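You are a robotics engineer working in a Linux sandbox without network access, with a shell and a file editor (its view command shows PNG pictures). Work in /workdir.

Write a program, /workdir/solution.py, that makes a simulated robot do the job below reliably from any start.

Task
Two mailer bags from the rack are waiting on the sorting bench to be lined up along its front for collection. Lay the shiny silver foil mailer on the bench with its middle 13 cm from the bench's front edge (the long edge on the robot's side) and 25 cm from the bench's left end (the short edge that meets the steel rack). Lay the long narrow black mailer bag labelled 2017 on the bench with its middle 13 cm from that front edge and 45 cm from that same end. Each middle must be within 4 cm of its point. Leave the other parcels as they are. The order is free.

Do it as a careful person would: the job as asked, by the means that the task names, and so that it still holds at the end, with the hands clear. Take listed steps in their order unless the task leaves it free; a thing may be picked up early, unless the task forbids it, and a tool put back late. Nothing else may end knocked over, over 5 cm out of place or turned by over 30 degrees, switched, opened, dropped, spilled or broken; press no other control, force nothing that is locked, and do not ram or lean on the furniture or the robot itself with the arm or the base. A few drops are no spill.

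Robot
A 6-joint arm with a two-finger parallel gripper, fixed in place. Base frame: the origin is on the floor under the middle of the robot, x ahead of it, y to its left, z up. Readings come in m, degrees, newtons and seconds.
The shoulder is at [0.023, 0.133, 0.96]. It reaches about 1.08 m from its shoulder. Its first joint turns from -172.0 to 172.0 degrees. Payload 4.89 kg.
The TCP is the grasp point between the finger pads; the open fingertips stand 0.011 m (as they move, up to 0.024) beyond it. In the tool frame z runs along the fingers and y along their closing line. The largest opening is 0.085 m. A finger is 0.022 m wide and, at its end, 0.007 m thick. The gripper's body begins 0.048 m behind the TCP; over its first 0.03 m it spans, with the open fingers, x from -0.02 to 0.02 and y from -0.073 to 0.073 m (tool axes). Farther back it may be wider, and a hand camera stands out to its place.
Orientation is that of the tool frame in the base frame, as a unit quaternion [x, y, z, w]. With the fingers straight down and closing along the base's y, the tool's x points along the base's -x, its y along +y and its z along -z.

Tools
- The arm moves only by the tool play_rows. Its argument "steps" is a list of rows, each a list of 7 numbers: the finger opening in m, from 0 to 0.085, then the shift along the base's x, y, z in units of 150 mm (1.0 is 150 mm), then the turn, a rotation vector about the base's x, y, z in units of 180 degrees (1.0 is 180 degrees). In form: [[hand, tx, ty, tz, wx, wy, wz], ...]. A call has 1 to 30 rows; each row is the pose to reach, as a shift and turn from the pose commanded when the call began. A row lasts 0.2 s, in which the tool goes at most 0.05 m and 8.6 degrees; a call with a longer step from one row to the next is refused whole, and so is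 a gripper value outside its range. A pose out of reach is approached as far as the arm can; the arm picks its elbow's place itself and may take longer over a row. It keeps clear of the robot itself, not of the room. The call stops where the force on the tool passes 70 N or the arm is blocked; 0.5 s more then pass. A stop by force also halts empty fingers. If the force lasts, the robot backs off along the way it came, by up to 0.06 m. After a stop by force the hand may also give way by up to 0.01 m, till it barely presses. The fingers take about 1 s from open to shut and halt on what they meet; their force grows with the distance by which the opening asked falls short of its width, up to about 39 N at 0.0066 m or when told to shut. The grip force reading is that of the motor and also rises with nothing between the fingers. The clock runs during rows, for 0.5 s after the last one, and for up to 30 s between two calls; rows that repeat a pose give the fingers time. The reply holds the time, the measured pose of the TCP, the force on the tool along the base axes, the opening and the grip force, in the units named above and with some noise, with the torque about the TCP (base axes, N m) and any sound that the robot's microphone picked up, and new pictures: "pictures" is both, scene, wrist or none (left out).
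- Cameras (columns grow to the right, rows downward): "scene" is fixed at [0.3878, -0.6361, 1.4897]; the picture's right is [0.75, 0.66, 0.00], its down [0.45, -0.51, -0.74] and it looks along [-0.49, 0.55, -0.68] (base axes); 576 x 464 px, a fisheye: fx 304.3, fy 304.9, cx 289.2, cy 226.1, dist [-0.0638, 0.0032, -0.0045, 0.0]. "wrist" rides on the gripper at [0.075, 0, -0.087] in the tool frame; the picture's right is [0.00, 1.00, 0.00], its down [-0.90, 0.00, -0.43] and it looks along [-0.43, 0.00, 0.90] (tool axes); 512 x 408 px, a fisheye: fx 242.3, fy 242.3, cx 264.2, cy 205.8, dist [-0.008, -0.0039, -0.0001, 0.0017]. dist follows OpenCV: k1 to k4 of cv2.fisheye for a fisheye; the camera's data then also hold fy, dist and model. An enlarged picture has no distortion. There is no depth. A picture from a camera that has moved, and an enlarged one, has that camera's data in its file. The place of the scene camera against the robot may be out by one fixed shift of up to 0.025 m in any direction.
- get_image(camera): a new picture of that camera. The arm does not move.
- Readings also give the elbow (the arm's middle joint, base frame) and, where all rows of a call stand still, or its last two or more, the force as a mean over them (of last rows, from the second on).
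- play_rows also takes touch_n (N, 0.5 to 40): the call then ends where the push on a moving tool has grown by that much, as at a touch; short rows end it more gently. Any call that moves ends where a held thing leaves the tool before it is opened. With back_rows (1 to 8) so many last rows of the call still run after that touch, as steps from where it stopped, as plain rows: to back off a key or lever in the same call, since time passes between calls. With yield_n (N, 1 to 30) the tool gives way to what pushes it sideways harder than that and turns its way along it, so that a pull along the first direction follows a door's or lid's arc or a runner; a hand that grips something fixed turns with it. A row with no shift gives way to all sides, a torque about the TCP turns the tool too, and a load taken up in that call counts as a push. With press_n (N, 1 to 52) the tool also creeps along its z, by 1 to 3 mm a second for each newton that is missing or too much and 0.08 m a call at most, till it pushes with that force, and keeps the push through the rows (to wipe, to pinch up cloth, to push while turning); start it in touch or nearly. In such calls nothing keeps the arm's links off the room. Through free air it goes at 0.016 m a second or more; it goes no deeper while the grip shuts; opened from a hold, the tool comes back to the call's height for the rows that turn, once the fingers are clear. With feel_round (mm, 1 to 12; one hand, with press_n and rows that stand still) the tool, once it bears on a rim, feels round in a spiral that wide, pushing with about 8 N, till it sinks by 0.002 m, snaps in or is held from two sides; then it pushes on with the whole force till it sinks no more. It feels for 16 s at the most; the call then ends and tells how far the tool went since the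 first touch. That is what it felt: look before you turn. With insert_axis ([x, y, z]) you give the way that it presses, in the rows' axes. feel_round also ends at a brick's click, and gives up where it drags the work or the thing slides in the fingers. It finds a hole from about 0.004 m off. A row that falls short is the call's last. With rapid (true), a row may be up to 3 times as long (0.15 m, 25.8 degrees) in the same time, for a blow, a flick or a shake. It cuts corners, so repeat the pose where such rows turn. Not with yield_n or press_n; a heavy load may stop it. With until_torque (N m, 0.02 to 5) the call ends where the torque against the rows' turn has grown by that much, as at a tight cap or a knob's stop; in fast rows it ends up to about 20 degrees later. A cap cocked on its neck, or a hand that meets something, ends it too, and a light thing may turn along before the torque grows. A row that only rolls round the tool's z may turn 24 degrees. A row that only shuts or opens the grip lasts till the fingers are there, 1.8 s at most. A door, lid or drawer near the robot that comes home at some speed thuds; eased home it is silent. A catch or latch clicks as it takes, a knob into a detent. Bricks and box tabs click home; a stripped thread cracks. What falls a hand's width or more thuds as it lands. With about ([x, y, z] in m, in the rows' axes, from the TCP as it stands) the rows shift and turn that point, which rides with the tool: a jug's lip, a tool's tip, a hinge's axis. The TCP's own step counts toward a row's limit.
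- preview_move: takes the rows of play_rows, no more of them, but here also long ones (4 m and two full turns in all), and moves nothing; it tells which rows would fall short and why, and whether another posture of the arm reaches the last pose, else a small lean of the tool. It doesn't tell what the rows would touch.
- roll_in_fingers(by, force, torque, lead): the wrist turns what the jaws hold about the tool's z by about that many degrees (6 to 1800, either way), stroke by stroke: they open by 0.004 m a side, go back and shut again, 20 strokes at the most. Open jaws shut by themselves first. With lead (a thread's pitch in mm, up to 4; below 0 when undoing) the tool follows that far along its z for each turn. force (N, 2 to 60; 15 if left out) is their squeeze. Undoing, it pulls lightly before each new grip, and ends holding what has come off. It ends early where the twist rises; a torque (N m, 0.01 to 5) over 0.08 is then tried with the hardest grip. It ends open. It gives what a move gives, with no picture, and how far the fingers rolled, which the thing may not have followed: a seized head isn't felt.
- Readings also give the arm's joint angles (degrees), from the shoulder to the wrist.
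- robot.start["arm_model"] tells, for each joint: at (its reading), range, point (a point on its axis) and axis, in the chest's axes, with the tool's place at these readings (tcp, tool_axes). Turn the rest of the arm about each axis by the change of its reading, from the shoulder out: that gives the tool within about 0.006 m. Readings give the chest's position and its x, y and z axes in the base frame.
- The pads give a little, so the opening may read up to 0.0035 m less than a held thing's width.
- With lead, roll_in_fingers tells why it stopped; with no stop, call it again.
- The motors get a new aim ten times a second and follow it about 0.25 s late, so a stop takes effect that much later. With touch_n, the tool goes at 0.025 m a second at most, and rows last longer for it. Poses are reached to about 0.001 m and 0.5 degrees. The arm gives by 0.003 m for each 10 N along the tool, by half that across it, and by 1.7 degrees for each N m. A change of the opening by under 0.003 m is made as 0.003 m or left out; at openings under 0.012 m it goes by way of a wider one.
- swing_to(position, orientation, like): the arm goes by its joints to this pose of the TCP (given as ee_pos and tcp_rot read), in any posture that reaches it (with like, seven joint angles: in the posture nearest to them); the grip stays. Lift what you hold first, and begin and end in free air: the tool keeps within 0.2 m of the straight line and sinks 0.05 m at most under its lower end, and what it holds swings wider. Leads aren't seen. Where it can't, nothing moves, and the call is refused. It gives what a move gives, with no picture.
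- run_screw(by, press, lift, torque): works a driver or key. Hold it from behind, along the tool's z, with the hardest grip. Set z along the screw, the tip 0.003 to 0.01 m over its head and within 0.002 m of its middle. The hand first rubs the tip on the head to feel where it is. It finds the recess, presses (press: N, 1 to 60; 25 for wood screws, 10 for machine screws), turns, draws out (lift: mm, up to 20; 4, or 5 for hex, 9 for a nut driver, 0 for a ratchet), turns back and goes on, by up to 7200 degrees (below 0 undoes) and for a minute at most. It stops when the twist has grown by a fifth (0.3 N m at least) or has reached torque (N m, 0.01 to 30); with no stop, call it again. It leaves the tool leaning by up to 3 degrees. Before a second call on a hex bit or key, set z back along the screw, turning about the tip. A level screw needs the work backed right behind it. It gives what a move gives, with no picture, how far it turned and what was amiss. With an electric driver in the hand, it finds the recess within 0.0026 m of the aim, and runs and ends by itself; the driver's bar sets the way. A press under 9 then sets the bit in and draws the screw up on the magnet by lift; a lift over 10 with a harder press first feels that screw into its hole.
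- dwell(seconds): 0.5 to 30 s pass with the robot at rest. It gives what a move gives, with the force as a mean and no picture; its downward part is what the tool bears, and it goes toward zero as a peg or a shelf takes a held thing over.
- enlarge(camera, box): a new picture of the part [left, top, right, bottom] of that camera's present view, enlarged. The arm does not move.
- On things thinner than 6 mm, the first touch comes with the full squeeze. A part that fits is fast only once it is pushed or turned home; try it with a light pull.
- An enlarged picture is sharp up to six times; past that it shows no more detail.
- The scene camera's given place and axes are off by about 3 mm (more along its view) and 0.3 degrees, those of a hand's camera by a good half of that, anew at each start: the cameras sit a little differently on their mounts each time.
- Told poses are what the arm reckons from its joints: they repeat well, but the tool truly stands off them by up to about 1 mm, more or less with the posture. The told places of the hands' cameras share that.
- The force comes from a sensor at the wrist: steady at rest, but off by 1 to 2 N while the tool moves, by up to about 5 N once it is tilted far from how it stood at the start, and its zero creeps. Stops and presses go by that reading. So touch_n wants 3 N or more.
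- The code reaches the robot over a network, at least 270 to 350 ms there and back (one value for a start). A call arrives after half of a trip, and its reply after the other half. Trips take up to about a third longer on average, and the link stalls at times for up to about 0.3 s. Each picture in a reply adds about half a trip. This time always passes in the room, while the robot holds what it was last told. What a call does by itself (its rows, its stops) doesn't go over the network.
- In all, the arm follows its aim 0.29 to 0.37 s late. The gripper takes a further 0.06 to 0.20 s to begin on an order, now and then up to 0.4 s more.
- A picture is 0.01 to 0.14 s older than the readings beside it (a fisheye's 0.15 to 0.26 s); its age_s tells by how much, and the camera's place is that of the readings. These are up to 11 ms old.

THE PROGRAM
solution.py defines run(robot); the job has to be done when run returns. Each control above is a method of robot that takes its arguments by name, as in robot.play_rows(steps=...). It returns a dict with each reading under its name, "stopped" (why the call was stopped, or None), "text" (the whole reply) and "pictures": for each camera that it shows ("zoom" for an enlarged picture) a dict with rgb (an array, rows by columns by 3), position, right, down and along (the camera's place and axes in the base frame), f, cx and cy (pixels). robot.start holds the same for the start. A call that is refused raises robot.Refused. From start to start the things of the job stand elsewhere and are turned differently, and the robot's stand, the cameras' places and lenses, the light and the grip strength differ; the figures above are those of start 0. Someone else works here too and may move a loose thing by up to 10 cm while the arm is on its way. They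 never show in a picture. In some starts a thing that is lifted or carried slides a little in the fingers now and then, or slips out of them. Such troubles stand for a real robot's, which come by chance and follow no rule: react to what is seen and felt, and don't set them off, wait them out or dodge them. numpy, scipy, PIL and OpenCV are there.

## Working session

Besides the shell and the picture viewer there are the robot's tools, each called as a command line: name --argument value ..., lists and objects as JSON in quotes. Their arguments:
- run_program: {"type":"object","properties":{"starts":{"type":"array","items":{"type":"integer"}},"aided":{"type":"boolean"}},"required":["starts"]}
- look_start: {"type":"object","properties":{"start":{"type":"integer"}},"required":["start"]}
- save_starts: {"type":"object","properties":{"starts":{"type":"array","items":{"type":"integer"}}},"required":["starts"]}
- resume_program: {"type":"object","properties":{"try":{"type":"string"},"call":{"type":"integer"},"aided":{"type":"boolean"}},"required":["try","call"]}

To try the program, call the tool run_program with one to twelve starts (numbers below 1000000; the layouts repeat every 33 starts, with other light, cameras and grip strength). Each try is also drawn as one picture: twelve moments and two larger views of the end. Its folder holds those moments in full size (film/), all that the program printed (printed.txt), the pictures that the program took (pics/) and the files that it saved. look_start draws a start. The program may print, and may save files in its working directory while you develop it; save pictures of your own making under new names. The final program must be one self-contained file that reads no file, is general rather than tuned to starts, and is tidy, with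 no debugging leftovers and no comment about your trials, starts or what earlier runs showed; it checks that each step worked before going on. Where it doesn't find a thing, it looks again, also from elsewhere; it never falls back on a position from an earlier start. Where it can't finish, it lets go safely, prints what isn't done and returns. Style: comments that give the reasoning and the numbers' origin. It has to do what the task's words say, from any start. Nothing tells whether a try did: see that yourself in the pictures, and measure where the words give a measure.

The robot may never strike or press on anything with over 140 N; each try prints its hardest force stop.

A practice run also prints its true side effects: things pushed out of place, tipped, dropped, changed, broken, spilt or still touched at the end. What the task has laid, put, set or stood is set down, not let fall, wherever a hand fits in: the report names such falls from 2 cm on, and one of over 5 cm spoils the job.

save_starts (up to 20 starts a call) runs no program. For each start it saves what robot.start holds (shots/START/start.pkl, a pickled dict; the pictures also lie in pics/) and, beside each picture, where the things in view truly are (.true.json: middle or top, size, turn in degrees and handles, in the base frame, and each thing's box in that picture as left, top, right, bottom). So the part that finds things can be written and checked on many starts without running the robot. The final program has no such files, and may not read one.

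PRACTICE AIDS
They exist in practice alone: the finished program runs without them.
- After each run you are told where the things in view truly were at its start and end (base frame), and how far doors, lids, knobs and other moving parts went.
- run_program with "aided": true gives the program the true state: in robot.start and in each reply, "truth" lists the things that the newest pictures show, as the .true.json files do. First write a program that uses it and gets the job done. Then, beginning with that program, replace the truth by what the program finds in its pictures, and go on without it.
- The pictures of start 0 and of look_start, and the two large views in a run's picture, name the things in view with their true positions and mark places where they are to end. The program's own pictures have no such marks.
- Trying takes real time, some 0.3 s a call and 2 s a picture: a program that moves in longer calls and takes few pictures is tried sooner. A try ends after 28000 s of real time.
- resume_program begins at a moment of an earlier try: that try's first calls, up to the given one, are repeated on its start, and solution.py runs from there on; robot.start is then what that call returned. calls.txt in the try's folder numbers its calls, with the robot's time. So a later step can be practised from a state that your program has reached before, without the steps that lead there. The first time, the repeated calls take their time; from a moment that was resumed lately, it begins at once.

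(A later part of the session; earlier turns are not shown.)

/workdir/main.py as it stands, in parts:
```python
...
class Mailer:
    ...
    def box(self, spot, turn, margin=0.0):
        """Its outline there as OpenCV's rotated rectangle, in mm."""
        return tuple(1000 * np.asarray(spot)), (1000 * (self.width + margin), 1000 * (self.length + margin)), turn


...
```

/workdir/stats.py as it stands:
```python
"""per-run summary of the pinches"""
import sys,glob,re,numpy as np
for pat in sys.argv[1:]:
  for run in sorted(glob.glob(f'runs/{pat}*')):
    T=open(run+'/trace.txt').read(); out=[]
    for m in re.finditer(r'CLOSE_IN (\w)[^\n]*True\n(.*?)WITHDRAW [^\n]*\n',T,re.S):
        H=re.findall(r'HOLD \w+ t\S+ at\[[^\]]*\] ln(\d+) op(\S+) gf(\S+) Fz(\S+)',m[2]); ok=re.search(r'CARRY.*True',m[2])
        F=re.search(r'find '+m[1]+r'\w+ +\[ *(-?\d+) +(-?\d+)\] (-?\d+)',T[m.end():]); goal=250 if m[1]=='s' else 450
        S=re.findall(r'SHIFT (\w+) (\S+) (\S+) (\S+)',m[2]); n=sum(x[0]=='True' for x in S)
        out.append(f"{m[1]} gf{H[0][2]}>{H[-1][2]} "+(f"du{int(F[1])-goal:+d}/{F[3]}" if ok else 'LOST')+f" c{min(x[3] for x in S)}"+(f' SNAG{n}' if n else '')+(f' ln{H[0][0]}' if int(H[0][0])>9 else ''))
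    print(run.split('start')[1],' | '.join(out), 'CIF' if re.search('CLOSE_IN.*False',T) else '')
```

run_program --starts '[80,82,83,84,85,86,87,88,89,90,91,92]'

```text
start 80: the program ran to its end; ended at 124 s after 57 calls; force stops 0; side effects: none; picture: runs/040_start80/film.png
truly, at the start (base frame, m): foil mailer middle [0.889, 0.263, 0.799], turned 121.0 degrees; sorting bench front top [0.894, 0.258, 0.78], turned -45.0 degrees; mailer bag middle [0.756, 0.398, 0.805], turned 45.0 degrees
truly, at the end (base frame, m): foil mailer middle [0.477, 0.689, 0.795]; sorting bench front top [0.894, 0.258, 0.78], turned -45.0 degrees; mailer bag middle [0.617, 0.541, 0.796]; mailer bag middle [0.704, 0.797, 0.809], turned -45.0 degrees; mailer bag middle [0.863, 0.667, 0.807], turned -45.0 degrees
truly, parts that move: flat kitchen scale tare button slides from 0 (shut) to 2 (open) mm: -0 at the start, -0 to -0 on the way, -0 at the end
The silver foil mailer lies 13.8 cm from the front edge and 25.4 cm from the left end.
The black mailer 2017 lies 13.0 cm from the front edge and 45.4 cm from the left end.

start 82: the program ran to its end; ended at 126 s after 55 calls; force stops 0; side effects: none; picture: runs/040_start82/film.png
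truly, at the start (base frame, m): foil mailer middle [0.868, 0.292, 0.799], turned 48.0 degrees; sorting bench front top [0.859, 0.293, 0.78], turned -45.0 degrees; mailer bag middle [0.721, 0.433, 0.805], turned 45.0 degrees
truly, at the end (base frame, m): foil mailer middle [0.437, 0.72, 0.795]; sorting bench front top [0.859, 0.293, 0.78], turned -45.0 degrees; mailer bag middle [0.584, 0.571, 0.796]; mailer bag middle [0.668, 0.833, 0.809], turned -45.0 degrees; mailer bag middle [0.828, 0.702, 0.807], turned -45.0 degrees
The silver foil mailer lies 13.0 cm from the front edge and 25.2 cm from the left end.
The black mailer 2017 lies 12.8 cm from the front edge and 45.9 cm from the left end.

start 83: the program ran to its end; ended at 120 s after 55 calls; force stops 0; side effects: none; picture: runs/040_start83/film.png
truly, at the start (base frame, m): foil mailer middle [0.876, 0.254, 0.799], turned -48.0 degrees; sorting bench front top [0.894, 0.258, 0.78], turned -45.0 degrees; mailer bag middle [0.756, 0.398, 0.805], turned 45.0 degrees
truly, at the end (base frame, m): foil mailer middle [0.471, 0.688, 0.795]; sorting bench front top [0.894, 0.258, 0.78], turned -45.0 degrees; mailer bag middle [0.617, 0.544, 0.796]; mailer bag middle [0.704, 0.797, 0.809], turned -45.0 degrees; mailer bag middle [0.863, 0.667, 0.807], turned -45.0 degrees
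The silver foil mailer lies 13.5 cm from the front edge and 24.7 cm from the left end.
The black mailer 2017 lies 13.3 cm from the front edge and 45.4 cm from the left end.

start 84: the program ran to its end; ended at 134 s after 62 calls; force stops 0; side effects: none; picture: runs/040_start84/film.png
truly, at the start (base frame, m): foil mailer middle [0.807, 0.34, 0.799], turned 52.0 degrees; sorting bench front top [0.824, 0.329, 0.78], turned -45.0 degrees; mailer bag middle [0.686, 0.469, 0.805], turned 45.0 degrees
truly, at the end (base frame, m): foil mailer middle [0.398, 0.756, 0.795]; sorting bench front top [0.824, 0.329, 0.78], turned -45.0 degrees; mailer bag middle [0.539, 0.615, 0.796]; mailer bag middle [0.633, 0.868, 0.809], turned -45.0 degrees; mailer bag middle [0.793, 0.737, 0.807], turned -45.0 degrees
truly, parts that move: flat kitchen scale tare button slides from 0 (shut) to 2 (open) mm: -0 at the start, -0 to -0 on the way, -0 at the end
The silver foil mailer lies 13.3 cm from the front edge and 24.7 cm from the left end.
The black mailer 2017 lies 13.0 cm from the front edge and 44.9 cm from the left end.

start 85: the program ran to its end; ended at 134 s after 62 calls; force stops 0; side effects: none; picture: runs/040_start85/film.png
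truly, at the start (base frame, m): foil mailer middle [0.827, 0.282, 0.799], turned 133.0 degrees; sorting bench front top [0.824, 0.258, 0.78], turned -45.0 degrees; mailer bag middle [0.686, 0.398, 0.805], turned 45.0 degrees
truly, at the end (base frame, m): foil mailer middle [0.401, 0.684, 0.795]; sorting bench front top [0.824, 0.258, 0.78], turned -45.0 degrees; mailer bag middle [0.544, 0.544, 0.796]; mailer bag middle [0.633, 0.797, 0.809], turned -45.0 degrees; mailer bag middle [0.793, 0.667, 0.807], turned -45.0 degrees
truly, parts that move: flat kitchen scale tare button slides from 0 (shut) to 2 (open) mm: -0 at the start, -0 to -0 on the way, -0 at the end
The silver foil mailer lies 13.0 cm from the front edge and 25.2 cm from the left end.
The black mailer 2017 lies 13.3 cm from the front edge and 45.5 cm from the left end.

start 86: the program ran to its end; ended at 126 s after 57 calls; force stops 0; side effects: none; picture: runs/040_start86/film.png
truly, at the start (base frame, m): foil mailer middle [0.794, 0.281, 0.799], turned 152.0 degrees; sorting bench front top [0.788, 0.293, 0.78], turned -45.0 degrees; mailer bag middle [0.65, 0.433, 0.805], turned 45.0 degrees
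truly, at the end (base frame, m): foil mailer middle [0.365, 0.717, 0.795]; sorting bench front top [0.788, 0.293, 0.78], turned -45.0 degrees; mailer bag middle [0.513, 0.578, 0.796]; mailer bag middle [0.598, 0.833, 0.809], turned -45.0 degrees; mailer bag middle [0.757, 0.702, 0.807], turned -45.0 degrees
truly, parts that move: flat kitchen scale tare button slides from 0 (shut) to 2 (open) mm: -0 at the start, -0 to -0 on the way, -0 at the end
The silver foil mailer lies 13.0 cm from the front edge and 25.2 cm from the left end.
The black mailer 2017 lies 13.5 cm from the front edge and 45.4 cm from the left end.

start 87: the program ran to its end; ended at 140 s after 64 calls; force stops 0; side effects: none; picture: runs/040_start87/film.png
truly, at the start (base frame, m): foil mailer middle [0.863, 0.298, 0.799], turned 45.0 degrees; sorting bench front top [0.859, 0.294, 0.78], turned -45.0 degrees; mailer bag middle [0.709, 0.428, 0.805], turned 90.0 degrees
truly, at the end (base frame, m): foil mailer middle [0.432, 0.718, 0.795]; sorting bench front top [0.859, 0.294, 0.78], turned -45.0 degrees; mailer bag middle [0.582, 0.578, 0.796]; mailer bag middle [0.668, 0.833, 0.809], turned -45.0 degrees; mailer bag middle [0.828, 0.702, 0.807], turned -45.0 degrees
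The silver foil mailer lies 12.8 cm from the front edge and 24.8 cm from the left end.
The black mailer 2017 lies 13.5 cm from the front edge and 45.6 cm from the left end.

start 88: the program ran to its end; ended at 125 s after 57 calls; force stops 0; side effects: none; picture: runs/040_start88/film.png
truly, at the start (base frame, m): foil mailer middle [0.894, 0.329, 0.799], turned 124.0 degrees; sorting bench front top [0.859, 0.294, 0.78], turned -45.0 degrees; mailer bag middle [0.721, 0.434, 0.805], turned 45.0 degrees
truly, at the end (base frame, m): foil mailer middle [0.434, 0.721, 0.794]; sorting bench front top [0.859, 0.294, 0.78], turned -45.0 degrees; mailer bag middle [0.581, 0.573, 0.796]; mailer bag middle [0.668, 0.833, 0.809], turned -45.0 degrees; mailer bag middle [0.828, 0.702, 0.807], turned -45.0 degrees
truly, parts that move: flat kitchen scale tare button slides from 0 (shut) to 2 (open) mm: -0 at the start, -0 to -0 on the way, -0 at the end
The silver foil mailer lies 13.3 cm from the front edge and 25.0 cm from the left end.
The black mailer 2017 lies 12.8 cm from the front edge and 45.7 cm from the left end.

start 89: the program ran to its end; ended at 123 s after 55 calls; force stops 0; side effects: none; picture: runs/040_start89/film.png
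truly, at the start (base frame, m): foil mailer middle [0.903, 0.285, 0.799], turned -57.0 degrees; sorting bench front top [0.894, 0.258, 0.78], turned -45.0 degrees; mailer bag middle [0.756, 0.398, 0.805], turned 45.0 degrees
truly, at the end (base frame, m): foil mailer middle [0.472, 0.687, 0.795]; sorting bench front top [0.894, 0.258, 0.78], turned -45.0 degrees; mailer bag middle [0.613, 0.54, 0.796]; mailer bag middle [0.704, 0.797, 0.809], turned -45.0 degrees; mailer bag middle [0.863, 0.667, 0.807], turned -45.0 degrees
truly, parts that move: flat kitchen scale tare button slides from 0 (shut) to 2 (open) mm: -0 at the start, -0 to -0 on the way, -0 at the end
The silver foil mailer lies 13.5 cm from the front edge and 25.1 cm from the left end.
The black mailer 2017 lies 12.8 cm from the front edge and 45.4 cm from the left end.

start 90: the program ran to its end; ended at 122 s after 57 calls; force stops 0; side effects: none; picture: runs/040_start90/film.png
truly, at the start (base frame, m): foil mailer middle [0.883, 0.345, 0.799], turned 142.0 degrees; sorting bench front top [0.859, 0.294, 0.78], turned -45.0 degrees; mailer bag middle [0.721, 0.434, 0.805], turned 45.0 degrees
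truly, at the end (base frame, m): foil mailer middle [0.435, 0.716, 0.795]; sorting bench front top [0.859, 0.294, 0.78], turned -45.0 degrees; mailer bag middle [0.579, 0.581, 0.796]; mailer bag middle [0.668, 0.833, 0.809], turned -45.0 degrees; mailer bag middle [0.828, 0.702, 0.807], turned -45.0 degrees
truly, parts that move: flat kitchen scale tare button slides from 0 (shut) to 2 (open) mm: -0 at the start, -0 to -0 on the way, -0 at the end
The silver foil mailer lies 13.0 cm from the front edge and 25.1 cm from the left end.
The black mailer 2017 lies 13.5 cm from the front edge and 45.1 cm from the left end.

start 91: the program ran to its end; ended at 139 s after 64 calls; force stops 0; side effects: none; picture: runs/040_start91/film.png
truly, at the start (base frame, m): foil mailer middle [0.864, 0.227, 0.799], turned 45.0 degrees; sorting bench front top [0.859, 0.223, 0.78], turned -45.0 degrees; mailer bag middle [0.725, 0.343, 0.805], turned 41.0 degrees
truly, at the end (base frame, m): foil mailer middle [0.436, 0.645, 0.795]; sorting bench front top [0.859, 0.223, 0.78], turned -45.0 degrees; mailer bag middle [0.583, 0.507, 0.796]; mailer bag middle [0.668, 0.762, 0.809], turned -45.0 degrees; mailer bag middle [0.828, 0.631, 0.807], turned -45.0 degrees
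The silver foil mailer lies 13.0 cm from the front edge and 25.2 cm from the left end.
The black mailer 2017 lies 13.3 cm from the front edge and 45.2 cm from the left end.

start 92: the program ran to its end; ended at 131 s after 57 calls; force stops 0; side effects: none; picture: runs/040_start92/film.png
truly, at the start (base frame, m): foil mailer middle [0.927, 0.276, 0.799], turned -27.0 degrees; mailer bag middle [0.792, 0.434, 0.805], turned 45.0 degrees
truly, at the end (base frame, m): foil mailer middle [0.506, 0.72, 0.795]; sorting bench front top [0.93, 0.294, 0.78], turned -45.0 degrees; mailer bag middle [0.656, 0.578, 0.796]; mailer bag middle [0.739, 0.833, 0.809], turned -45.0 degrees; mailer bag middle [0.898, 0.702, 0.807], turned -45.0 degrees
truly, parts that move: flat kitchen scale tare button slides from 0 (shut) to 2 (open) mm: -0 at the start, -0 to -0 on the way, -0 at the end
The silver foil mailer lies 13.3 cm from the front edge and 25.1 cm from the left end.
The black mailer 2017 lies 13.5 cm from the front edge and 45.6 cm from the left end.
```

```bash
cd /workdir; python stats.py 040; cat runs/040_*/printed.txt | grep -v lies
```

```text
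80 s gf4.8>3.8 du+2/4 c0.74 | b gf7.5>5.6 du+4/2 c0.98 
82 s gf3.9>3.5 du+1/2 c0.82 | b gf6.2>3.2 du+9/4 c0.98 
83 s gf8.9>4.6 du-1/0 c0.82 | b gf3.4>3.8 du+4/2 c0.99 
84 s gf2.2>2.6 du-1/-4 c0.82 | b gf7.1>5.1 du-1/0 c0.96 
85 s gf7.6>4.9 du+2/0 c0.81 | b gf7.8>5.7 du+5/2 c0.98 
86 s gf7.1>4.5 du+2/-4 c0.76 | b gf7.1>4.6 du+4/2 c0.98 
87 s gf6.6>4.2 du-1/0 c0.88 | b gf8.0>5.0 du+6/0 c0.98 
88 s gf6.2>4.2 du-2/0 c0.82 | b gf8.9>3.6 du+7/0 c0.98 
89 s gf7.3>4.4 du-1/-4 c0.77 | b gf8.7>5.4 du+4/-2 c0.98 
90 s gf8.5>5.0 du+4/-2 c0.76 | b gf7.5>5.2 du+1/2 c0.98 
91 s gf6.9>4.4 du+3/0 c0.84 | b gf8.1>4.7 du+2/-2 c0.99 
92 s gf3.2>3.1 du+2/0 c0.86 | b gf8.0>5.0 du+6/-2 c0.99 
```

```bash
cd /workdir && python -m pyflakes main.py 2>&1 | head; awk 'length>110' main.py | wc -l; grep -n -i -E "trial|tries|run [0-9]|start [0-9]|earlier|debug|open\(|pickle|truth" main.py; sed -n 1,36p main.py; sed -n 440,475p main.py; sed -n 625,700p main.py
```

```text
python3.13: No module named pyflakes
1
33:TRIES = 6           # grips per mailer
252:    tries: int = 0
759:            waiting = [m for m in self.mailers if m.in_view and not m.laid and m.tries < TRIES]
763:            mailer.tries += 1
"""Line up the foil mailer and the long black mailer along the front of the sorting bench.

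Everything is found with the wrist camera: first the bench's front edge, height and left end,
then the two mailers. Both are wider than the jaws but soft, so each is patted flat, taken by
gathering its middle between the fingers, carried low, set down square to the edge and measured
again.
"""
from contextlib import suppress
from dataclasses import dataclass

import cv2
import numpy as np
from scipy import ndimage, stats
from scipy.spatial.transform import Rotation

UP = np.array([0.0, 0.0, 1.0])

OPEN = 0.085        # the jaws' largest opening
PINCH = 0.018       # a mailer's gathered middle; squeezed flat, the film creeps out of the pads
PAT = 0.018         # depth of the pat, under half a mailer's thickness: it takes about 3 N

# Heights of the TCP over the bench's top. The open fingertips are 0.011 m lower, the shut
# ones 0.024 m; the mailers are up to 0.05 m high and the boxes behind them 0.07 m.
SURVEY = 0.30       # half a metre of bench to either side is in view
HOVER = 0.17        # clear of all parcels, with one mailer and its surroundings in view
LAST_LOOK = 0.075   # the fingertips just clear a mailer
GRIP = 0.026        # the fingertips press the mailer's flanks down and sweep the top as they shut
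RELEASE = 0.039     # a held mailer lies on the top again
CARRY = 0.058       # it hangs about 0.04 m under the TCP, so it just clears the top
CARRY_OVER = 0.105  # and here it clears the other mailer

ACCEPT = 0.025      # of the 0.04 m allowed; the rest is kept for the error of measuring
TRIES = 6           # grips per mailer


class GiveUp(Exception):

    A pose is a position, a lean (the rotation vector from fingers straight down) and a heading:
    the way the hand's camera faces, with the jaws closing across it.
    """

    def __init__(self, robot):
        self.robot = robot
        self.reply = robot.start
        self.opening = OPEN
        # The link lengths, from the joints' places in the arm's model.
        model = robot.start["arm_model"]
        point = np.array(model["point"]) + robot.start["chest position"]
        tcp = np.array(model["tcp"]) + robot.start["chest position"]
        across = np.array(model["axis"][1])

        def in_plane(vector):
            return np.linalg.norm(vector - across * (vector @ across))

        self.shoulder = point[0]
        self.sideways = abs((tcp - point[0]) @ across)
        self.wrist = abs(np.cross(across, UP) @ (point[6] - point[4]))
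        self.tool = point[4][2] - tcp[2]
        # 8 mm short of full stretch leaves the elbow bent by 15 degrees.
        self.stretch = in_plane(point[3] - point[1]) + in_plane(point[4] - point[3]) - 0.008

    @property
    def position(self):
        return np.array(self.reply["ee_pos"], float)

    @property
    def pose(self):
        """Position, lean and heading, as they are measured now."""
        tool = Rotation.from_quat(self.reply["tcp_rot"])
        axis = np.cross(tool.apply(UP), UP)
        lean = axis / max(np.linalg.norm(axis), 1e-9) * np.arcsin(min(np.linalg.norm(axis), 1))
        x, y, _ = (Rotation.from_rotvec(-lean) * tool).apply([-1, 0, 0])
        return True

    def search(self, first):
        """Look from above, first at this place along the bench, till both mailers are seen."""
        for mailer in self.mailers:
            mailer.in_view = False
        for u, v in ((first, 0.1), (0.7, 0.1), (0.35, 0.1), (0.95, 0.06), (0.55, 0.2), (0.85, 0.16)):
            top = TopView(self.look_from(u, v, SURVEY), self.bench)
            for mailer in self.mailers:
                mailer.in_view = mailer.in_view or self.sight(top, mailer)
            if all(mailer.in_view for mailer in self.mailers):
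                return

    # ---- moving a mailer

    def hand_turn(self, mailer):
        """The jaws close across the mailer's width. Of the two headings that do so, the nearer
        one is taken, if it is within 105 degrees of v, which the last joint allows."""
        turns = [turn for turn in mailer.skew + np.array([-180, 0, 180]) if abs(turn) <= 105]
        return min(turns, key=lambda turn: abs(turn - self.here()[3]))

    def still_there(self, mailer):
        """Seen from close by, the bag's ends are partly hidden: only the fit across it is exact."""
        found = TopView(self.arm.look(), self.bench).find(mailer)
        across, along = np.abs(axes(mailer.turn) @ (found.spot - mailer.spot))
        return found.filled > 0.6 * found.seen and across < 0.018 and along < 0.045

    def pat(self, mailer, turn):
        """Press the mailer's middle lightly with the shut fingers, whose tips are 0.024 m under
        the TCP. A bag that is pinched while still plump can fold over a fingertip and keep it."""
        self.arm.set_jaws(0.0)
        self.move((*mailer.spot, mailer.height - PAT + 0.024, turn), step=0.005, touch_n=6)
        self.move((*mailer.spot, LAST_LOOK, turn), step=0.012)
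        self.arm.set_jaws(OPEN)

    def close_in(self, mailer):
        """Press the open fingers onto the mailer's middle. It can be moved while the hand is on
        its way, so it is looked at from close above, at the last moment and once in touch."""
        for _ in range(4):
            aim = mailer.spot
            top = TopView(self.look_from(*aim, HOVER, self.hand_turn(mailer)), self.bench)
            if not self.sight(top, mailer):
                return False
            self.sight(top, self.other(mailer))
            if np.linalg.norm(mailer.spot - aim) > 0.03:
                continue
            mailer.spot, mailer.turn = top.centred(mailer)
            turn = self.hand_turn(mailer)
            if not self.move((*mailer.spot, HOVER - 0.03, turn), (*mailer.spot, LAST_LOOK, turn), step=0.025):
                return False
            if not self.still_there(mailer):
                continue
            if not mailer.patted:
                self.pat(mailer, turn)
            self.move((*mailer.spot, GRIP, turn), step=0.005, touch_n=12)
            if self.here()[2] < GRIP + 0.03 and self.still_there(mailer):
                mailer.patted = True
                return True
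            self.withdraw(mailer)
        return False

    def holding(self):
        """Empty jaws read up to 0.3 N, gathered film 2 N and more. A slack grip is renewed once."""
        if self.arm.reply["grasp_force"] < 2:
            self.arm.set_jaws(max(self.arm.opening - 0.005, 0.012))
        return self.arm.reply["grasp_force"] > 0.8

    def route(self, mailer):
        """Waypoints to the goal: off the parcels behind first, then along the front strip while
        turning square. Low all the way, so that a slip is no fall, except over the other mailer."""
        u, v, _, turn = self.here()
        start, lane, goal = np.array([(u, v, turn), (u, min(v, mailer.goal[1]), turn), (*mailer.goal, 0)])
        poses = [start]
        for end in (lane, goal):
            count = int(np.abs((end - poses[-1]) / [0.02, 0.02, 4]).max()) + 1
            poses += list(np.linspace(poses[-1], end, count + 1)[1:])
```

```bash
cd /workdir && awk 'length>110 {print NR": "$0}' main.py && python - <<'E'
s=open('main.py').read()
a='''        return tuple(1000 * np.asarray(spot)), (1000 * (self.width + margin), 1000 * (self.length + margin)), turn
'''
b='''        size = 1000 * (self.width + margin), 1000 * (self.length + margin)
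        return tuple(1000 * np.asarray(spot)), size, turn
'''
assert s.count(a)==1
open('main.py','w').write(s.replace(a,b))
E
cp main.py main_v4.py; cp main.py solution.py; python -c "import solution"; awk 'length>110' solution.py | wc -l; md5sum solution.py
cat > final.py <<'E'
"""errors of the printed/true end state, from pasted tool output on stdin"""
E
rm final.py
```

```text
266:         return tuple(1000 * np.asarray(spot)), (1000 * (self.width + margin), 1000 * (self.length + margin)), turn
0
9af55d8c830103d344b76dab40d93acc  solution.py
```

run_program --starts '[93,94,95,96,97,98,99,100,101,102,103,104]'

```text
start 93: the program ran to its end; ended at 135 s after 64 calls; force stops 0; side effects: none; picture: runs/041_start93/film.png
truly, at the start (base frame, m): foil mailer middle [0.864, 0.298, 0.799], turned 45.0 degrees; sorting bench front top [0.859, 0.293, 0.78], turned -45.0 degrees; mailer bag middle [0.706, 0.44, 0.805], turned 179.0 degrees
truly, at the end (base frame, m): foil mailer middle [0.438, 0.719, 0.795]; sorting bench front top [0.859, 0.293, 0.78], turned -45.0 degrees; mailer bag middle [0.578, 0.576, 0.796]; mailer bag middle [0.668, 0.833, 0.809], turned -45.0 degrees; mailer bag middle [0.828, 0.702, 0.807], turned -45.0 degrees
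The silver foil mailer lies 13.3 cm from the front edge and 25.3 cm from the left end.
The black mailer 2017 lies 13.0 cm from the front edge and 45.6 cm from the left end.

start 94: the program ran to its end; ended at 124 s after 57 calls; force stops 0; side effects: none; picture: runs/041_start94/film.png
truly, at the start (base frame, m): foil mailer middle [0.873, 0.288, 0.799], turned -48.0 degrees; sorting bench front top [0.824, 0.258, 0.78], turned -45.0 degrees; mailer bag middle [0.686, 0.398, 0.805], turned 45.0 degrees
truly, at the end (base frame, m): foil mailer middle [0.4, 0.685, 0.795]; sorting bench front top [0.824, 0.258, 0.78], turned -45.0 degrees; mailer bag middle [0.546, 0.542, 0.796]; mailer bag middle [0.633, 0.797, 0.809], turned -45.0 degrees; mailer bag middle [0.792, 0.667, 0.807], turned -45.0 degrees
truly, parts that move: flat kitchen scale tare button slides from 0 (shut) to 2 (open) mm: -0 at the start, -0 to -0 on the way, -0 at the end
The silver foil mailer lies 13.3 cm from the front edge and 24.7 cm from the left end.
The black mailer 2017 lies 13.3 cm from the front edge and 45.2 cm from the left end.

start 95: the program ran to its end; ended at 122 s after 57 calls; force stops 0; side effects: none; picture: runs/041_start95/film.png
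truly, at the start (base frame, m): foil mailer middle [0.91, 0.267, 0.799], turned 34.0 degrees; sorting bench front top [0.894, 0.258, 0.78], turned -45.0 degrees; mailer bag middle [0.756, 0.398, 0.805], turned 45.0 degrees
truly, at the end (base frame, m): foil mailer middle [0.47, 0.683, 0.795]; sorting bench front top [0.894, 0.258, 0.78], turned -45.0 degrees; mailer bag middle [0.614, 0.544, 0.796]; mailer bag middle [0.704, 0.797, 0.809], turned -45.0 degrees; mailer bag middle [0.863, 0.667, 0.807], turned -45.0 degrees
The silver foil mailer lies 13.0 cm from the front edge and 25.0 cm from the left end.
The black mailer 2017 lies 13.0 cm from the front edge and 45.0 cm from the left end.

start 96: the program ran to its end; ended at 123 s after 57 calls; force stops 0; side effects: none; picture: runs/041_start96/film.png
truly, at the start (base frame, m): foil mailer middle [0.864, 0.272, 0.799], turned 37.0 degrees; sorting bench front top [0.859, 0.293, 0.78], turned -45.0 degrees; mailer bag middle [0.721, 0.433, 0.805], turned 45.0 degrees
truly, at the end (base frame, m): foil mailer middle [0.434, 0.723, 0.795]; sorting bench front top [0.859, 0.293, 0.78], turned -45.0 degrees; mailer bag middle [0.579, 0.578, 0.796]; mailer bag middle [0.668, 0.833, 0.809], turned -45.0 degrees; mailer bag middle [0.828, 0.702, 0.807], turned -45.0 degrees
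The silver foil mailer lies 13.3 cm from the front edge and 24.9 cm from the left end.
The black mailer 2017 lies 13.3 cm from the front edge and 45.4 cm from the left end.

start 97: the program ran to its end; ended at 142 s after 64 calls; force stops 0; side effects: none; picture: runs/041_start97/film.png
truly, at the start (base frame, m): foil mailer middle [0.912, 0.332, 0.799], turned 37.0 degrees; sorting bench front top [0.894, 0.329, 0.78], turned -45.0 degrees; mailer bag middle [0.756, 0.469, 0.805], turned 45.0 degrees
truly, at the end (base frame, m): foil mailer middle [0.471, 0.752, 0.795]; sorting bench front top [0.894, 0.329, 0.78], turned -45.0 degrees; mailer bag middle [0.614, 0.613, 0.796]; mailer bag middle [0.704, 0.868, 0.809], turned -45.0 degrees; mailer bag middle [0.863, 0.737, 0.807], turned -45.0 degrees
The silver foil mailer lies 13.0 cm from the front edge and 25.2 cm from the left end.
The black mailer 2017 lies 13.0 cm from the front edge and 44.9 cm from the left end.

start 98: the program ran to its end; ended at 122 s after 55 calls; force stops 0; side effects: none; picture: runs/041_start98/film.png
truly, at the start (base frame, m): foil mailer middle [0.818, 0.304, 0.799], turned -41.0 degrees; sorting bench front top [0.788, 0.293, 0.78], turned -45.0 degrees; mailer bag middle [0.65, 0.433, 0.805], turned 45.0 degrees
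truly, at the end (base frame, m): foil mailer middle [0.366, 0.72, 0.795]; sorting bench front top [0.788, 0.293, 0.78], turned -45.0 degrees; mailer bag middle [0.507, 0.576, 0.796]; mailer bag middle [0.598, 0.833, 0.809], turned -45.0 degrees; mailer bag middle [0.757, 0.702, 0.807], turned -45.0 degrees
truly, parts that move: flat kitchen scale tare button slides from 0 (shut) to 2 (open) mm: -0 at the start, -0 to -0 on the way, -0 at the end
The silver foil mailer lies 13.3 cm from the front edge and 25.3 cm from the left end.
The black mailer 2017 lies 13.0 cm from the front edge and 45.6 cm from the left end.

start 99: the program ran to its end; ended at 123 s after 57 calls; force stops 0; side effects: none; picture: runs/041_start99/film.png
truly, at the start (base frame, m): foil mailer middle [0.915, 0.354, 0.799], turned 133.0 degrees; sorting bench front top [0.894, 0.329, 0.78], turned -45.0 degrees; mailer bag middle [0.756, 0.469, 0.805], turned 45.0 degrees
truly, at the end (base frame, m): foil mailer middle [0.472, 0.763, 0.795]; sorting bench front top [0.894, 0.329, 0.78], turned -45.0 degrees; mailer bag middle [0.619, 0.616, 0.796]; mailer bag middle [0.704, 0.868, 0.809], turned -45.0 degrees; mailer bag middle [0.863, 0.737, 0.807], turned -45.0 degrees
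truly, parts that move: flat kitchen scale tare button slides from 0 (shut) to 2 (open) mm: -0 at the start, -0 to -0 on the way, -0 at the end
The silver foil mailer lies 13.8 cm from the front edge and 24.7 cm from the left end.
The black mailer 2017 lies 13.8 cm from the front edge and 45.2 cm from the left end.

start 100: the program ran to its end; ended at 128 s after 62 calls; force stops 0; side effects: none; picture: runs/041_start100/film.png
truly, at the start (base frame, m): foil mailer middle [0.908, 0.358, 0.799], turned 147.0 degrees; sorting bench front top [0.894, 0.329, 0.78], turned -45.0 degrees; mailer bag middle [0.756, 0.469, 0.805], turned 45.0 degrees
truly, at the end (base frame, m): foil mailer middle [0.475, 0.752, 0.795]; sorting bench front top [0.894, 0.329, 0.78], turned -45.0 degrees; mailer bag middle [0.611, 0.611, 0.796]; mailer bag middle [0.704, 0.868, 0.809], turned -45.0 degrees; mailer bag middle [0.863, 0.737, 0.807], turned -45.0 degrees
truly, parts that move: flat kitchen scale tare button slides from 0 (shut) to 2 (open) mm: -0 at the start, -0 to -0 on the way, -0 at the end
The silver foil mailer lies 13.3 cm from the front edge and 25.5 cm from the left end.
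The black mailer 2017 lies 12.8 cm from the front edge and 45.2 cm from the left end.

start 101: the program ran to its end; ended at 116 s after 54 calls; force stops 0; side effects: none; picture: runs/041_start101/film.png
truly, at the start (base frame, m): foil mailer middle [0.76, 0.307, 0.799], turned 28.0 degrees; sorting bench front top [0.788, 0.294, 0.78], turned -45.0 degrees; mailer bag middle [0.65, 0.434, 0.805], turned 45.0 degrees
truly, at the end (base frame, m): foil mailer middle [0.365, 0.719, 0.795]; sorting bench front top [0.788, 0.294, 0.78], turned -45.0 degrees; mailer bag middle [0.51, 0.578, 0.796]; mailer bag middle [0.597, 0.833, 0.809], turned -45.0 degrees; mailer bag middle [0.757, 0.702, 0.807], turned -45.0 degrees
The silver foil mailer lies 13.0 cm from the front edge and 25.2 cm from the left end.
The black mailer 2017 lies 13.3 cm from the front edge and 45.2 cm from the left end.

start 102: the program ran to its end; ended at 125 s after 57 calls; force stops 0; side effects: none; picture: runs/041_start102/film.png
truly, at the start (base frame, m): foil mailer middle [0.914, 0.326, 0.799], turned 180.0 degrees; mailer bag middle [0.756, 0.469, 0.805], turned 45.0 degrees
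truly, at the end (base frame, m): foil mailer middle [0.467, 0.753, 0.795]; sorting bench front top [0.894, 0.329, 0.78], turned -45.0 degrees; mailer bag middle [0.614, 0.612, 0.796]; mailer bag middle [0.704, 0.868, 0.809], turned -45.0 degrees; mailer bag middle [0.863, 0.737, 0.807], turned -45.0 degrees
The silver foil mailer lies 12.8 cm from the front edge and 25.0 cm from the left end.
The black mailer 2017 lies 13.0 cm from the front edge and 45.3 cm from the left end.

start 103: the program ran to its end; ended at 124 s after 55 calls; force stops 0; side effects: none; picture: runs/041_start103/film.png
truly, at the start (base frame, m): foil mailer middle [0.934, 0.378, 0.799], turned 143.0 degrees; sorting bench front top [0.894, 0.329, 0.78], turned -45.0 degrees; mailer bag middle [0.756, 0.469, 0.805], turned 45.0 degrees
truly, at the end (base frame, m): foil mailer middle [0.459, 0.765, 0.794]; sorting bench front top [0.894, 0.329, 0.78], turned -45.0 degrees; mailer bag middle [0.612, 0.612, 0.796]; mailer bag middle [0.704, 0.868, 0.809], turned -45.0 degrees; mailer bag middle [0.863, 0.737, 0.807], turned -45.0 degrees
truly, parts that move: flat kitchen scale tare button slides from 0 (shut) to 2 (open) mm: -0 at the start, -0 to -0 on the way, -0 at the end
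The silver foil mailer lies 13.3 cm from the front edge and 23.5 cm from the left end.
The black mailer 2017 lies 13.0 cm from the front edge and 45.3 cm from the left end.

start 104: the program ran to its end; ended at 127 s after 57 calls; force stops 0; side effects: none; picture: runs/041_start104/film.png
truly, at the start (base frame, m): foil mailer middle [0.877, 0.297, 0.799], turned -35.0 degrees; sorting bench front top [0.859, 0.293, 0.78], turned -45.0 degrees; mailer bag middle [0.721, 0.433, 0.805], turned 45.0 degrees
truly, at the end (base frame, m): foil mailer middle [0.433, 0.719, 0.795]; sorting bench front top [0.859, 0.293, 0.78], turned -45.0 degrees; mailer bag middle [0.577, 0.579, 0.796]; mailer bag middle [0.668, 0.833, 0.809], turned -45.0 degrees; mailer bag middle [0.828, 0.702, 0.807], turned -45.0 degrees
truly, parts that move: flat kitchen scale tare button slides from 0 (shut) to 2 (open) mm: -0 at the start, -0 to -0 on the way, -0 at the end
The silver foil mailer lies 12.8 cm from the front edge and 24.8 cm from the left end.
The black mailer 2017 lies 13.0 cm from the front edge and 45.0 cm from the left end.
```

run_program --starts '[105,106,107,108,109,110,111,112,113,114,115,116]'

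```text
start 105: the program ran to its end; ended at 119 s after 55 calls; force stops 0; side effects: none; picture: runs/042_start105/film.png
truly, at the start (base frame, m): foil mailer middle [0.844, 0.286, 0.799], turned 142.0 degrees; mailer bag middle [0.721, 0.433, 0.805], turned 45.0 degrees
truly, at the end (base frame, m): foil mailer middle [0.435, 0.718, 0.795]; sorting bench front top [0.859, 0.293, 0.78], turned -45.0 degrees; mailer bag middle [0.583, 0.579, 0.796]; mailer bag middle [0.668, 0.833, 0.809], turned -45.0 degrees; mailer bag middle [0.828, 0.702, 0.807], turned -45.0 degrees
truly, parts that move: flat kitchen scale tare button slides from 0 (shut) to 2 (open) mm: -0 at the start, -0 to -0 on the way, -0 at the end
The silver foil mailer lies 13.0 cm from the front edge and 24.9 cm from the left end.
The black mailer 2017 lies 13.5 cm from the front edge and 45.4 cm from the left end.

start 106: the program ran to its end; ended at 133 s after 62 calls; force stops 0; side effects: none; picture: runs/042_start106/film.png
truly, at the start (base frame, m): foil mailer middle [0.899, 0.333, 0.799], turned 45.0 degrees; sorting bench front top [0.894, 0.329, 0.78], turned -45.0 degrees; mailer bag middle [0.751, 0.499, 0.805], turned 140.0 degrees
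truly, at the end (base frame, m): foil mailer middle [0.473, 0.753, 0.794]; sorting bench front top [0.894, 0.329, 0.78], turned -45.0 degrees; mailer bag middle [0.608, 0.614, 0.796]; mailer bag middle [0.704, 0.868, 0.809], turned -45.0 degrees; mailer bag middle [0.863, 0.737, 0.807], turned -45.0 degrees
The silver foil mailer lies 13.3 cm from the front edge and 25.3 cm from the left end.
The black mailer 2017 lies 12.0 cm from the front edge and 44.1 cm from the left end.

start 107: the program ran to its end; ended at 132 s after 62 calls; force stops 0; side effects: none; picture: runs/042_start107/film.png
truly, at the start (base frame, m): foil mailer middle [0.793, 0.298, 0.799], turned 45.0 degrees; sorting bench front top [0.788, 0.293, 0.78], turned -45.0 degrees; mailer bag middle [0.652, 0.457, 0.805], turned 44.0 degrees
truly, at the end (base frame, m): foil mailer middle [0.364, 0.72, 0.795]; sorting bench front top [0.788, 0.293, 0.78], turned -45.0 degrees; mailer bag middle [0.51, 0.578, 0.796]; mailer bag middle [0.598, 0.833, 0.809], turned -45.0 degrees; mailer bag middle [0.757, 0.702, 0.807], turned -45.0 degrees
The silver foil mailer lies 13.0 cm from the front edge and 25.1 cm from the left end.
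The black mailer 2017 lies 13.3 cm from the front edge and 45.1 cm from the left end.

start 108: the program ran to its end; ended at 126 s after 57 calls; force stops 0; side effects: none; picture: runs/042_start108/film.png
truly, at the start (base frame, m): foil mailer middle [0.828, 0.263, 0.799], turned 45.0 degrees; sorting bench front top [0.824, 0.258, 0.78], turned -45.0 degrees; mailer bag middle [0.673, 0.412, 0.805], turned 143.0 degrees
truly, at the end (base frame, m): foil mailer middle [0.4, 0.683, 0.795]; sorting bench front top [0.824, 0.258, 0.78], turned -45.0 degrees; mailer bag middle [0.543, 0.543, 0.796]; mailer bag middle [0.633, 0.797, 0.809], turned -45.0 degrees; mailer bag middle [0.793, 0.667, 0.807], turned -45.0 degrees
truly, parts that move: flat kitchen scale tare button slides from 0 (shut) to 2 (open) mm: -0 at the start, -0 to -0 on the way, -0 at the end
The silver foil mailer lies 13.0 cm from the front edge and 24.9 cm from the left end.
The black mailer 2017 lies 12.5 cm from the front edge and 44.9 cm from the left end.

start 109: the program ran to its end; ended at 133 s after 63 calls; force stops 0; side effects: none; picture: runs/042_start109/film.png
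truly, at the start (base frame, m): foil mailer middle [0.761, 0.304, 0.799], turned -141.0 degrees; sorting bench front top [0.788, 0.293, 0.78], turned -45.0 degrees; mailer bag middle [0.643, 0.45, 0.805], turned 49.0 degrees
truly, at the end (base frame, m): foil mailer middle [0.363, 0.718, 0.795]; sorting bench front top [0.788, 0.293, 0.78], turned -45.0 degrees; mailer bag middle [0.508, 0.577, 0.796]; mailer bag middle [0.598, 0.833, 0.809], turned -45.0 degrees; mailer bag middle [0.757, 0.702, 0.807], turned -45.0 degrees
The silver foil mailer lies 13.0 cm from the front edge and 25.2 cm from the left end.
The black mailer 2017 lies 13.0 cm from the front edge and 45.4 cm from the left end.

start 110: the program ran to its end; ended at 120 s after 55 calls; force stops 0; side effects: none; picture: runs/042_start110/film.png
truly, at the start (base frame, m): foil mailer middle [0.864, 0.298, 0.799], turned 45.0 degrees; sorting bench front top [0.859, 0.293, 0.78], turned -45.0 degrees; mailer bag middle [0.684, 0.437, 0.805], turned 138.0 degrees
truly, at the end (base frame, m): foil mailer middle [0.435, 0.719, 0.795]; sorting bench front top [0.859, 0.293, 0.78], turned -45.0 degrees; mailer bag middle [0.576, 0.575, 0.796]; mailer bag middle [0.668, 0.833, 0.809], turned -45.0 degrees; mailer bag middle [0.828, 0.702, 0.807], turned -45.0 degrees
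The silver foil mailer lies 12.8 cm from the front edge and 24.9 cm from the left end.
The black mailer 2017 lies 12.5 cm from the front edge and 45.2 cm from the left end.

start 111: the program ran to its end; ended at 119 s after 57 calls; force stops 0; side effects: none; picture: runs/042_start111/film.png
truly, at the start (base frame, m): foil mailer middle [0.813, 0.333, 0.799], turned 33.0 degrees; sorting bench front top [0.824, 0.329, 0.78], turned -45.0 degrees; mailer bag middle [0.686, 0.469, 0.805], turned 45.0 degrees
truly, at the end (base frame, m): foil mailer middle [0.4, 0.754, 0.795]; sorting bench front top [0.824, 0.329, 0.78], turned -45.0 degrees; mailer bag middle [0.543, 0.61, 0.796]; mailer bag middle [0.633, 0.868, 0.809], turned -45.0 degrees; mailer bag middle [0.793, 0.737, 0.807], turned -45.0 degrees
The silver foil mailer lies 13.0 cm from the front edge and 25.2 cm from the left end.
The black mailer 2017 lies 13.0 cm from the front edge and 45.4 cm from the left end.

start 112: the program ran to its end; ended at 123 s after 57 calls; force stops 0; side effects: none; picture: runs/042_start112/film.png
truly, at the start (base frame, m): foil mailer middle [0.94, 0.326, 0.799], turned 130.0 degrees; sorting bench front top [0.93, 0.293, 0.78], turned -45.0 degrees; mailer bag middle [0.792, 0.433, 0.805], turned 45.0 degrees
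truly, at the end (base frame, m): foil mailer middle [0.504, 0.722, 0.795]; sorting bench front top [0.93, 0.293, 0.78], turned -45.0 degrees; mailer bag middle [0.654, 0.575, 0.796]; mailer bag middle [0.739, 0.833, 0.809], turned -45.0 degrees; mailer bag middle [0.899, 0.702, 0.807], turned -45.0 degrees
truly, parts that move: flat kitchen scale tare button slides from 0 (shut) to 2 (open) mm: -0 at the start, -0 to -0 on the way, -0 at the end
The silver foil mailer lies 13.0 cm from the front edge and 24.7 cm from the left end.
The black mailer 2017 lies 13.3 cm from the front edge and 45.7 cm from the left end.

start 113: the program ran to its end; ended at 121 s after 55 calls; force stops 0; side effects: none; picture: runs/042_start113/film.png
truly, at the start (base frame, m): foil mailer middle [0.889, 0.263, 0.799], turned 121.0 degrees; mailer bag middle [0.756, 0.398, 0.805], turned 45.0 degrees
truly, at the end (base frame, m): foil mailer middle [0.472, 0.684, 0.795]; sorting bench front top [0.894, 0.258, 0.78], turned -45.0 degrees; mailer bag middle [0.612, 0.539, 0.796]; mailer bag middle [0.704, 0.797, 0.809], turned -45.0 degrees; mailer bag middle [0.863, 0.667, 0.807], turned -45.0 degrees
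truly, parts that move: flat kitchen scale tare button slides from 0 (shut) to 2 (open) mm: -0 at the start, -0 to -0 on the way, -0 at the end
The silver foil mailer lies 13.3 cm from the front edge and 25.4 cm from the left end.
The black mailer 2017 lies 12.8 cm from the front edge and 45.6 cm from the left end.

start 114: the program ran to its end; ended at 121 s after 56 calls; force stops 0; side effects: none; picture: runs/042_start114/film.png
truly, at the start (base frame, m): foil mailer middle [0.867, 0.38, 0.799], turned 31.0 degrees; sorting bench front top [0.859, 0.364, 0.78], turned -45.0 degrees; mailer bag middle [0.721, 0.504, 0.805], turned 45.0 degrees
truly, at the end (base frame, m): foil mailer middle [0.437, 0.791, 0.795]; sorting bench front top [0.859, 0.364, 0.78], turned -45.0 degrees; mailer bag middle [0.58, 0.649, 0.796]; mailer bag middle [0.668, 0.903, 0.809], turned -45.0 degrees; mailer bag middle [0.828, 0.773, 0.807], turned -45.0 degrees
The silver foil mailer lies 13.3 cm from the front edge and 25.0 cm from the left end.
The black mailer 2017 lies 13.3 cm from the front edge and 45.5 cm from the left end.

start 115: the program ran to its end; ended at 126 s after 57 calls; force stops 0; side effects: none; picture: runs/042_start115/film.png
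truly, at the start (base frame, m): foil mailer middle [0.868, 0.292, 0.799], turned 48.0 degrees; sorting bench front top [0.859, 0.293, 0.78], turned -45.0 degrees; mailer bag middle [0.721, 0.433, 0.805], turned 45.0 degrees
truly, at the end (base frame, m): foil mailer middle [0.433, 0.721, 0.795]; sorting bench front top [0.859, 0.293, 0.78], turned -45.0 degrees; mailer bag middle [0.579, 0.577, 0.796]; mailer bag middle [0.668, 0.833, 0.809], turned -45.0 degrees; mailer bag middle [0.828, 0.702, 0.807], turned -45.0 degrees
The silver foil mailer lies 13.0 cm from the front edge and 24.8 cm from the left end.
The black mailer 2017 lies 13.3 cm from the front edge and 45.3 cm from the left end.

start 116: the program ran to its end; ended at 118 s after 57 calls; force stops 0; side effects: none; picture: runs/042_start116/film.png
truly, at the start (base frame, m): foil mailer middle [0.876, 0.254, 0.799], turned -48.0 degrees; sorting bench front top [0.894, 0.258, 0.78], turned -45.0 degrees; mailer bag middle [0.756, 0.398, 0.805], turned 45.0 degrees
truly, at the end (base frame, m): foil mailer middle [0.475, 0.687, 0.795]; sorting bench front top [0.894, 0.258, 0.78], turned -45.0 degrees; mailer bag middle [0.617, 0.539, 0.796]; mailer bag middle [0.704, 0.797, 0.809], turned -45.0 degrees; mailer bag middle [0.863, 0.667, 0.807], turned -45.0 degrees
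The silver foil mailer lies 13.5 cm from the front edge and 25.1 cm from the left end.
The black mailer 2017 lies 13.3 cm from the front edge and 45.8 cm from the left end.
```

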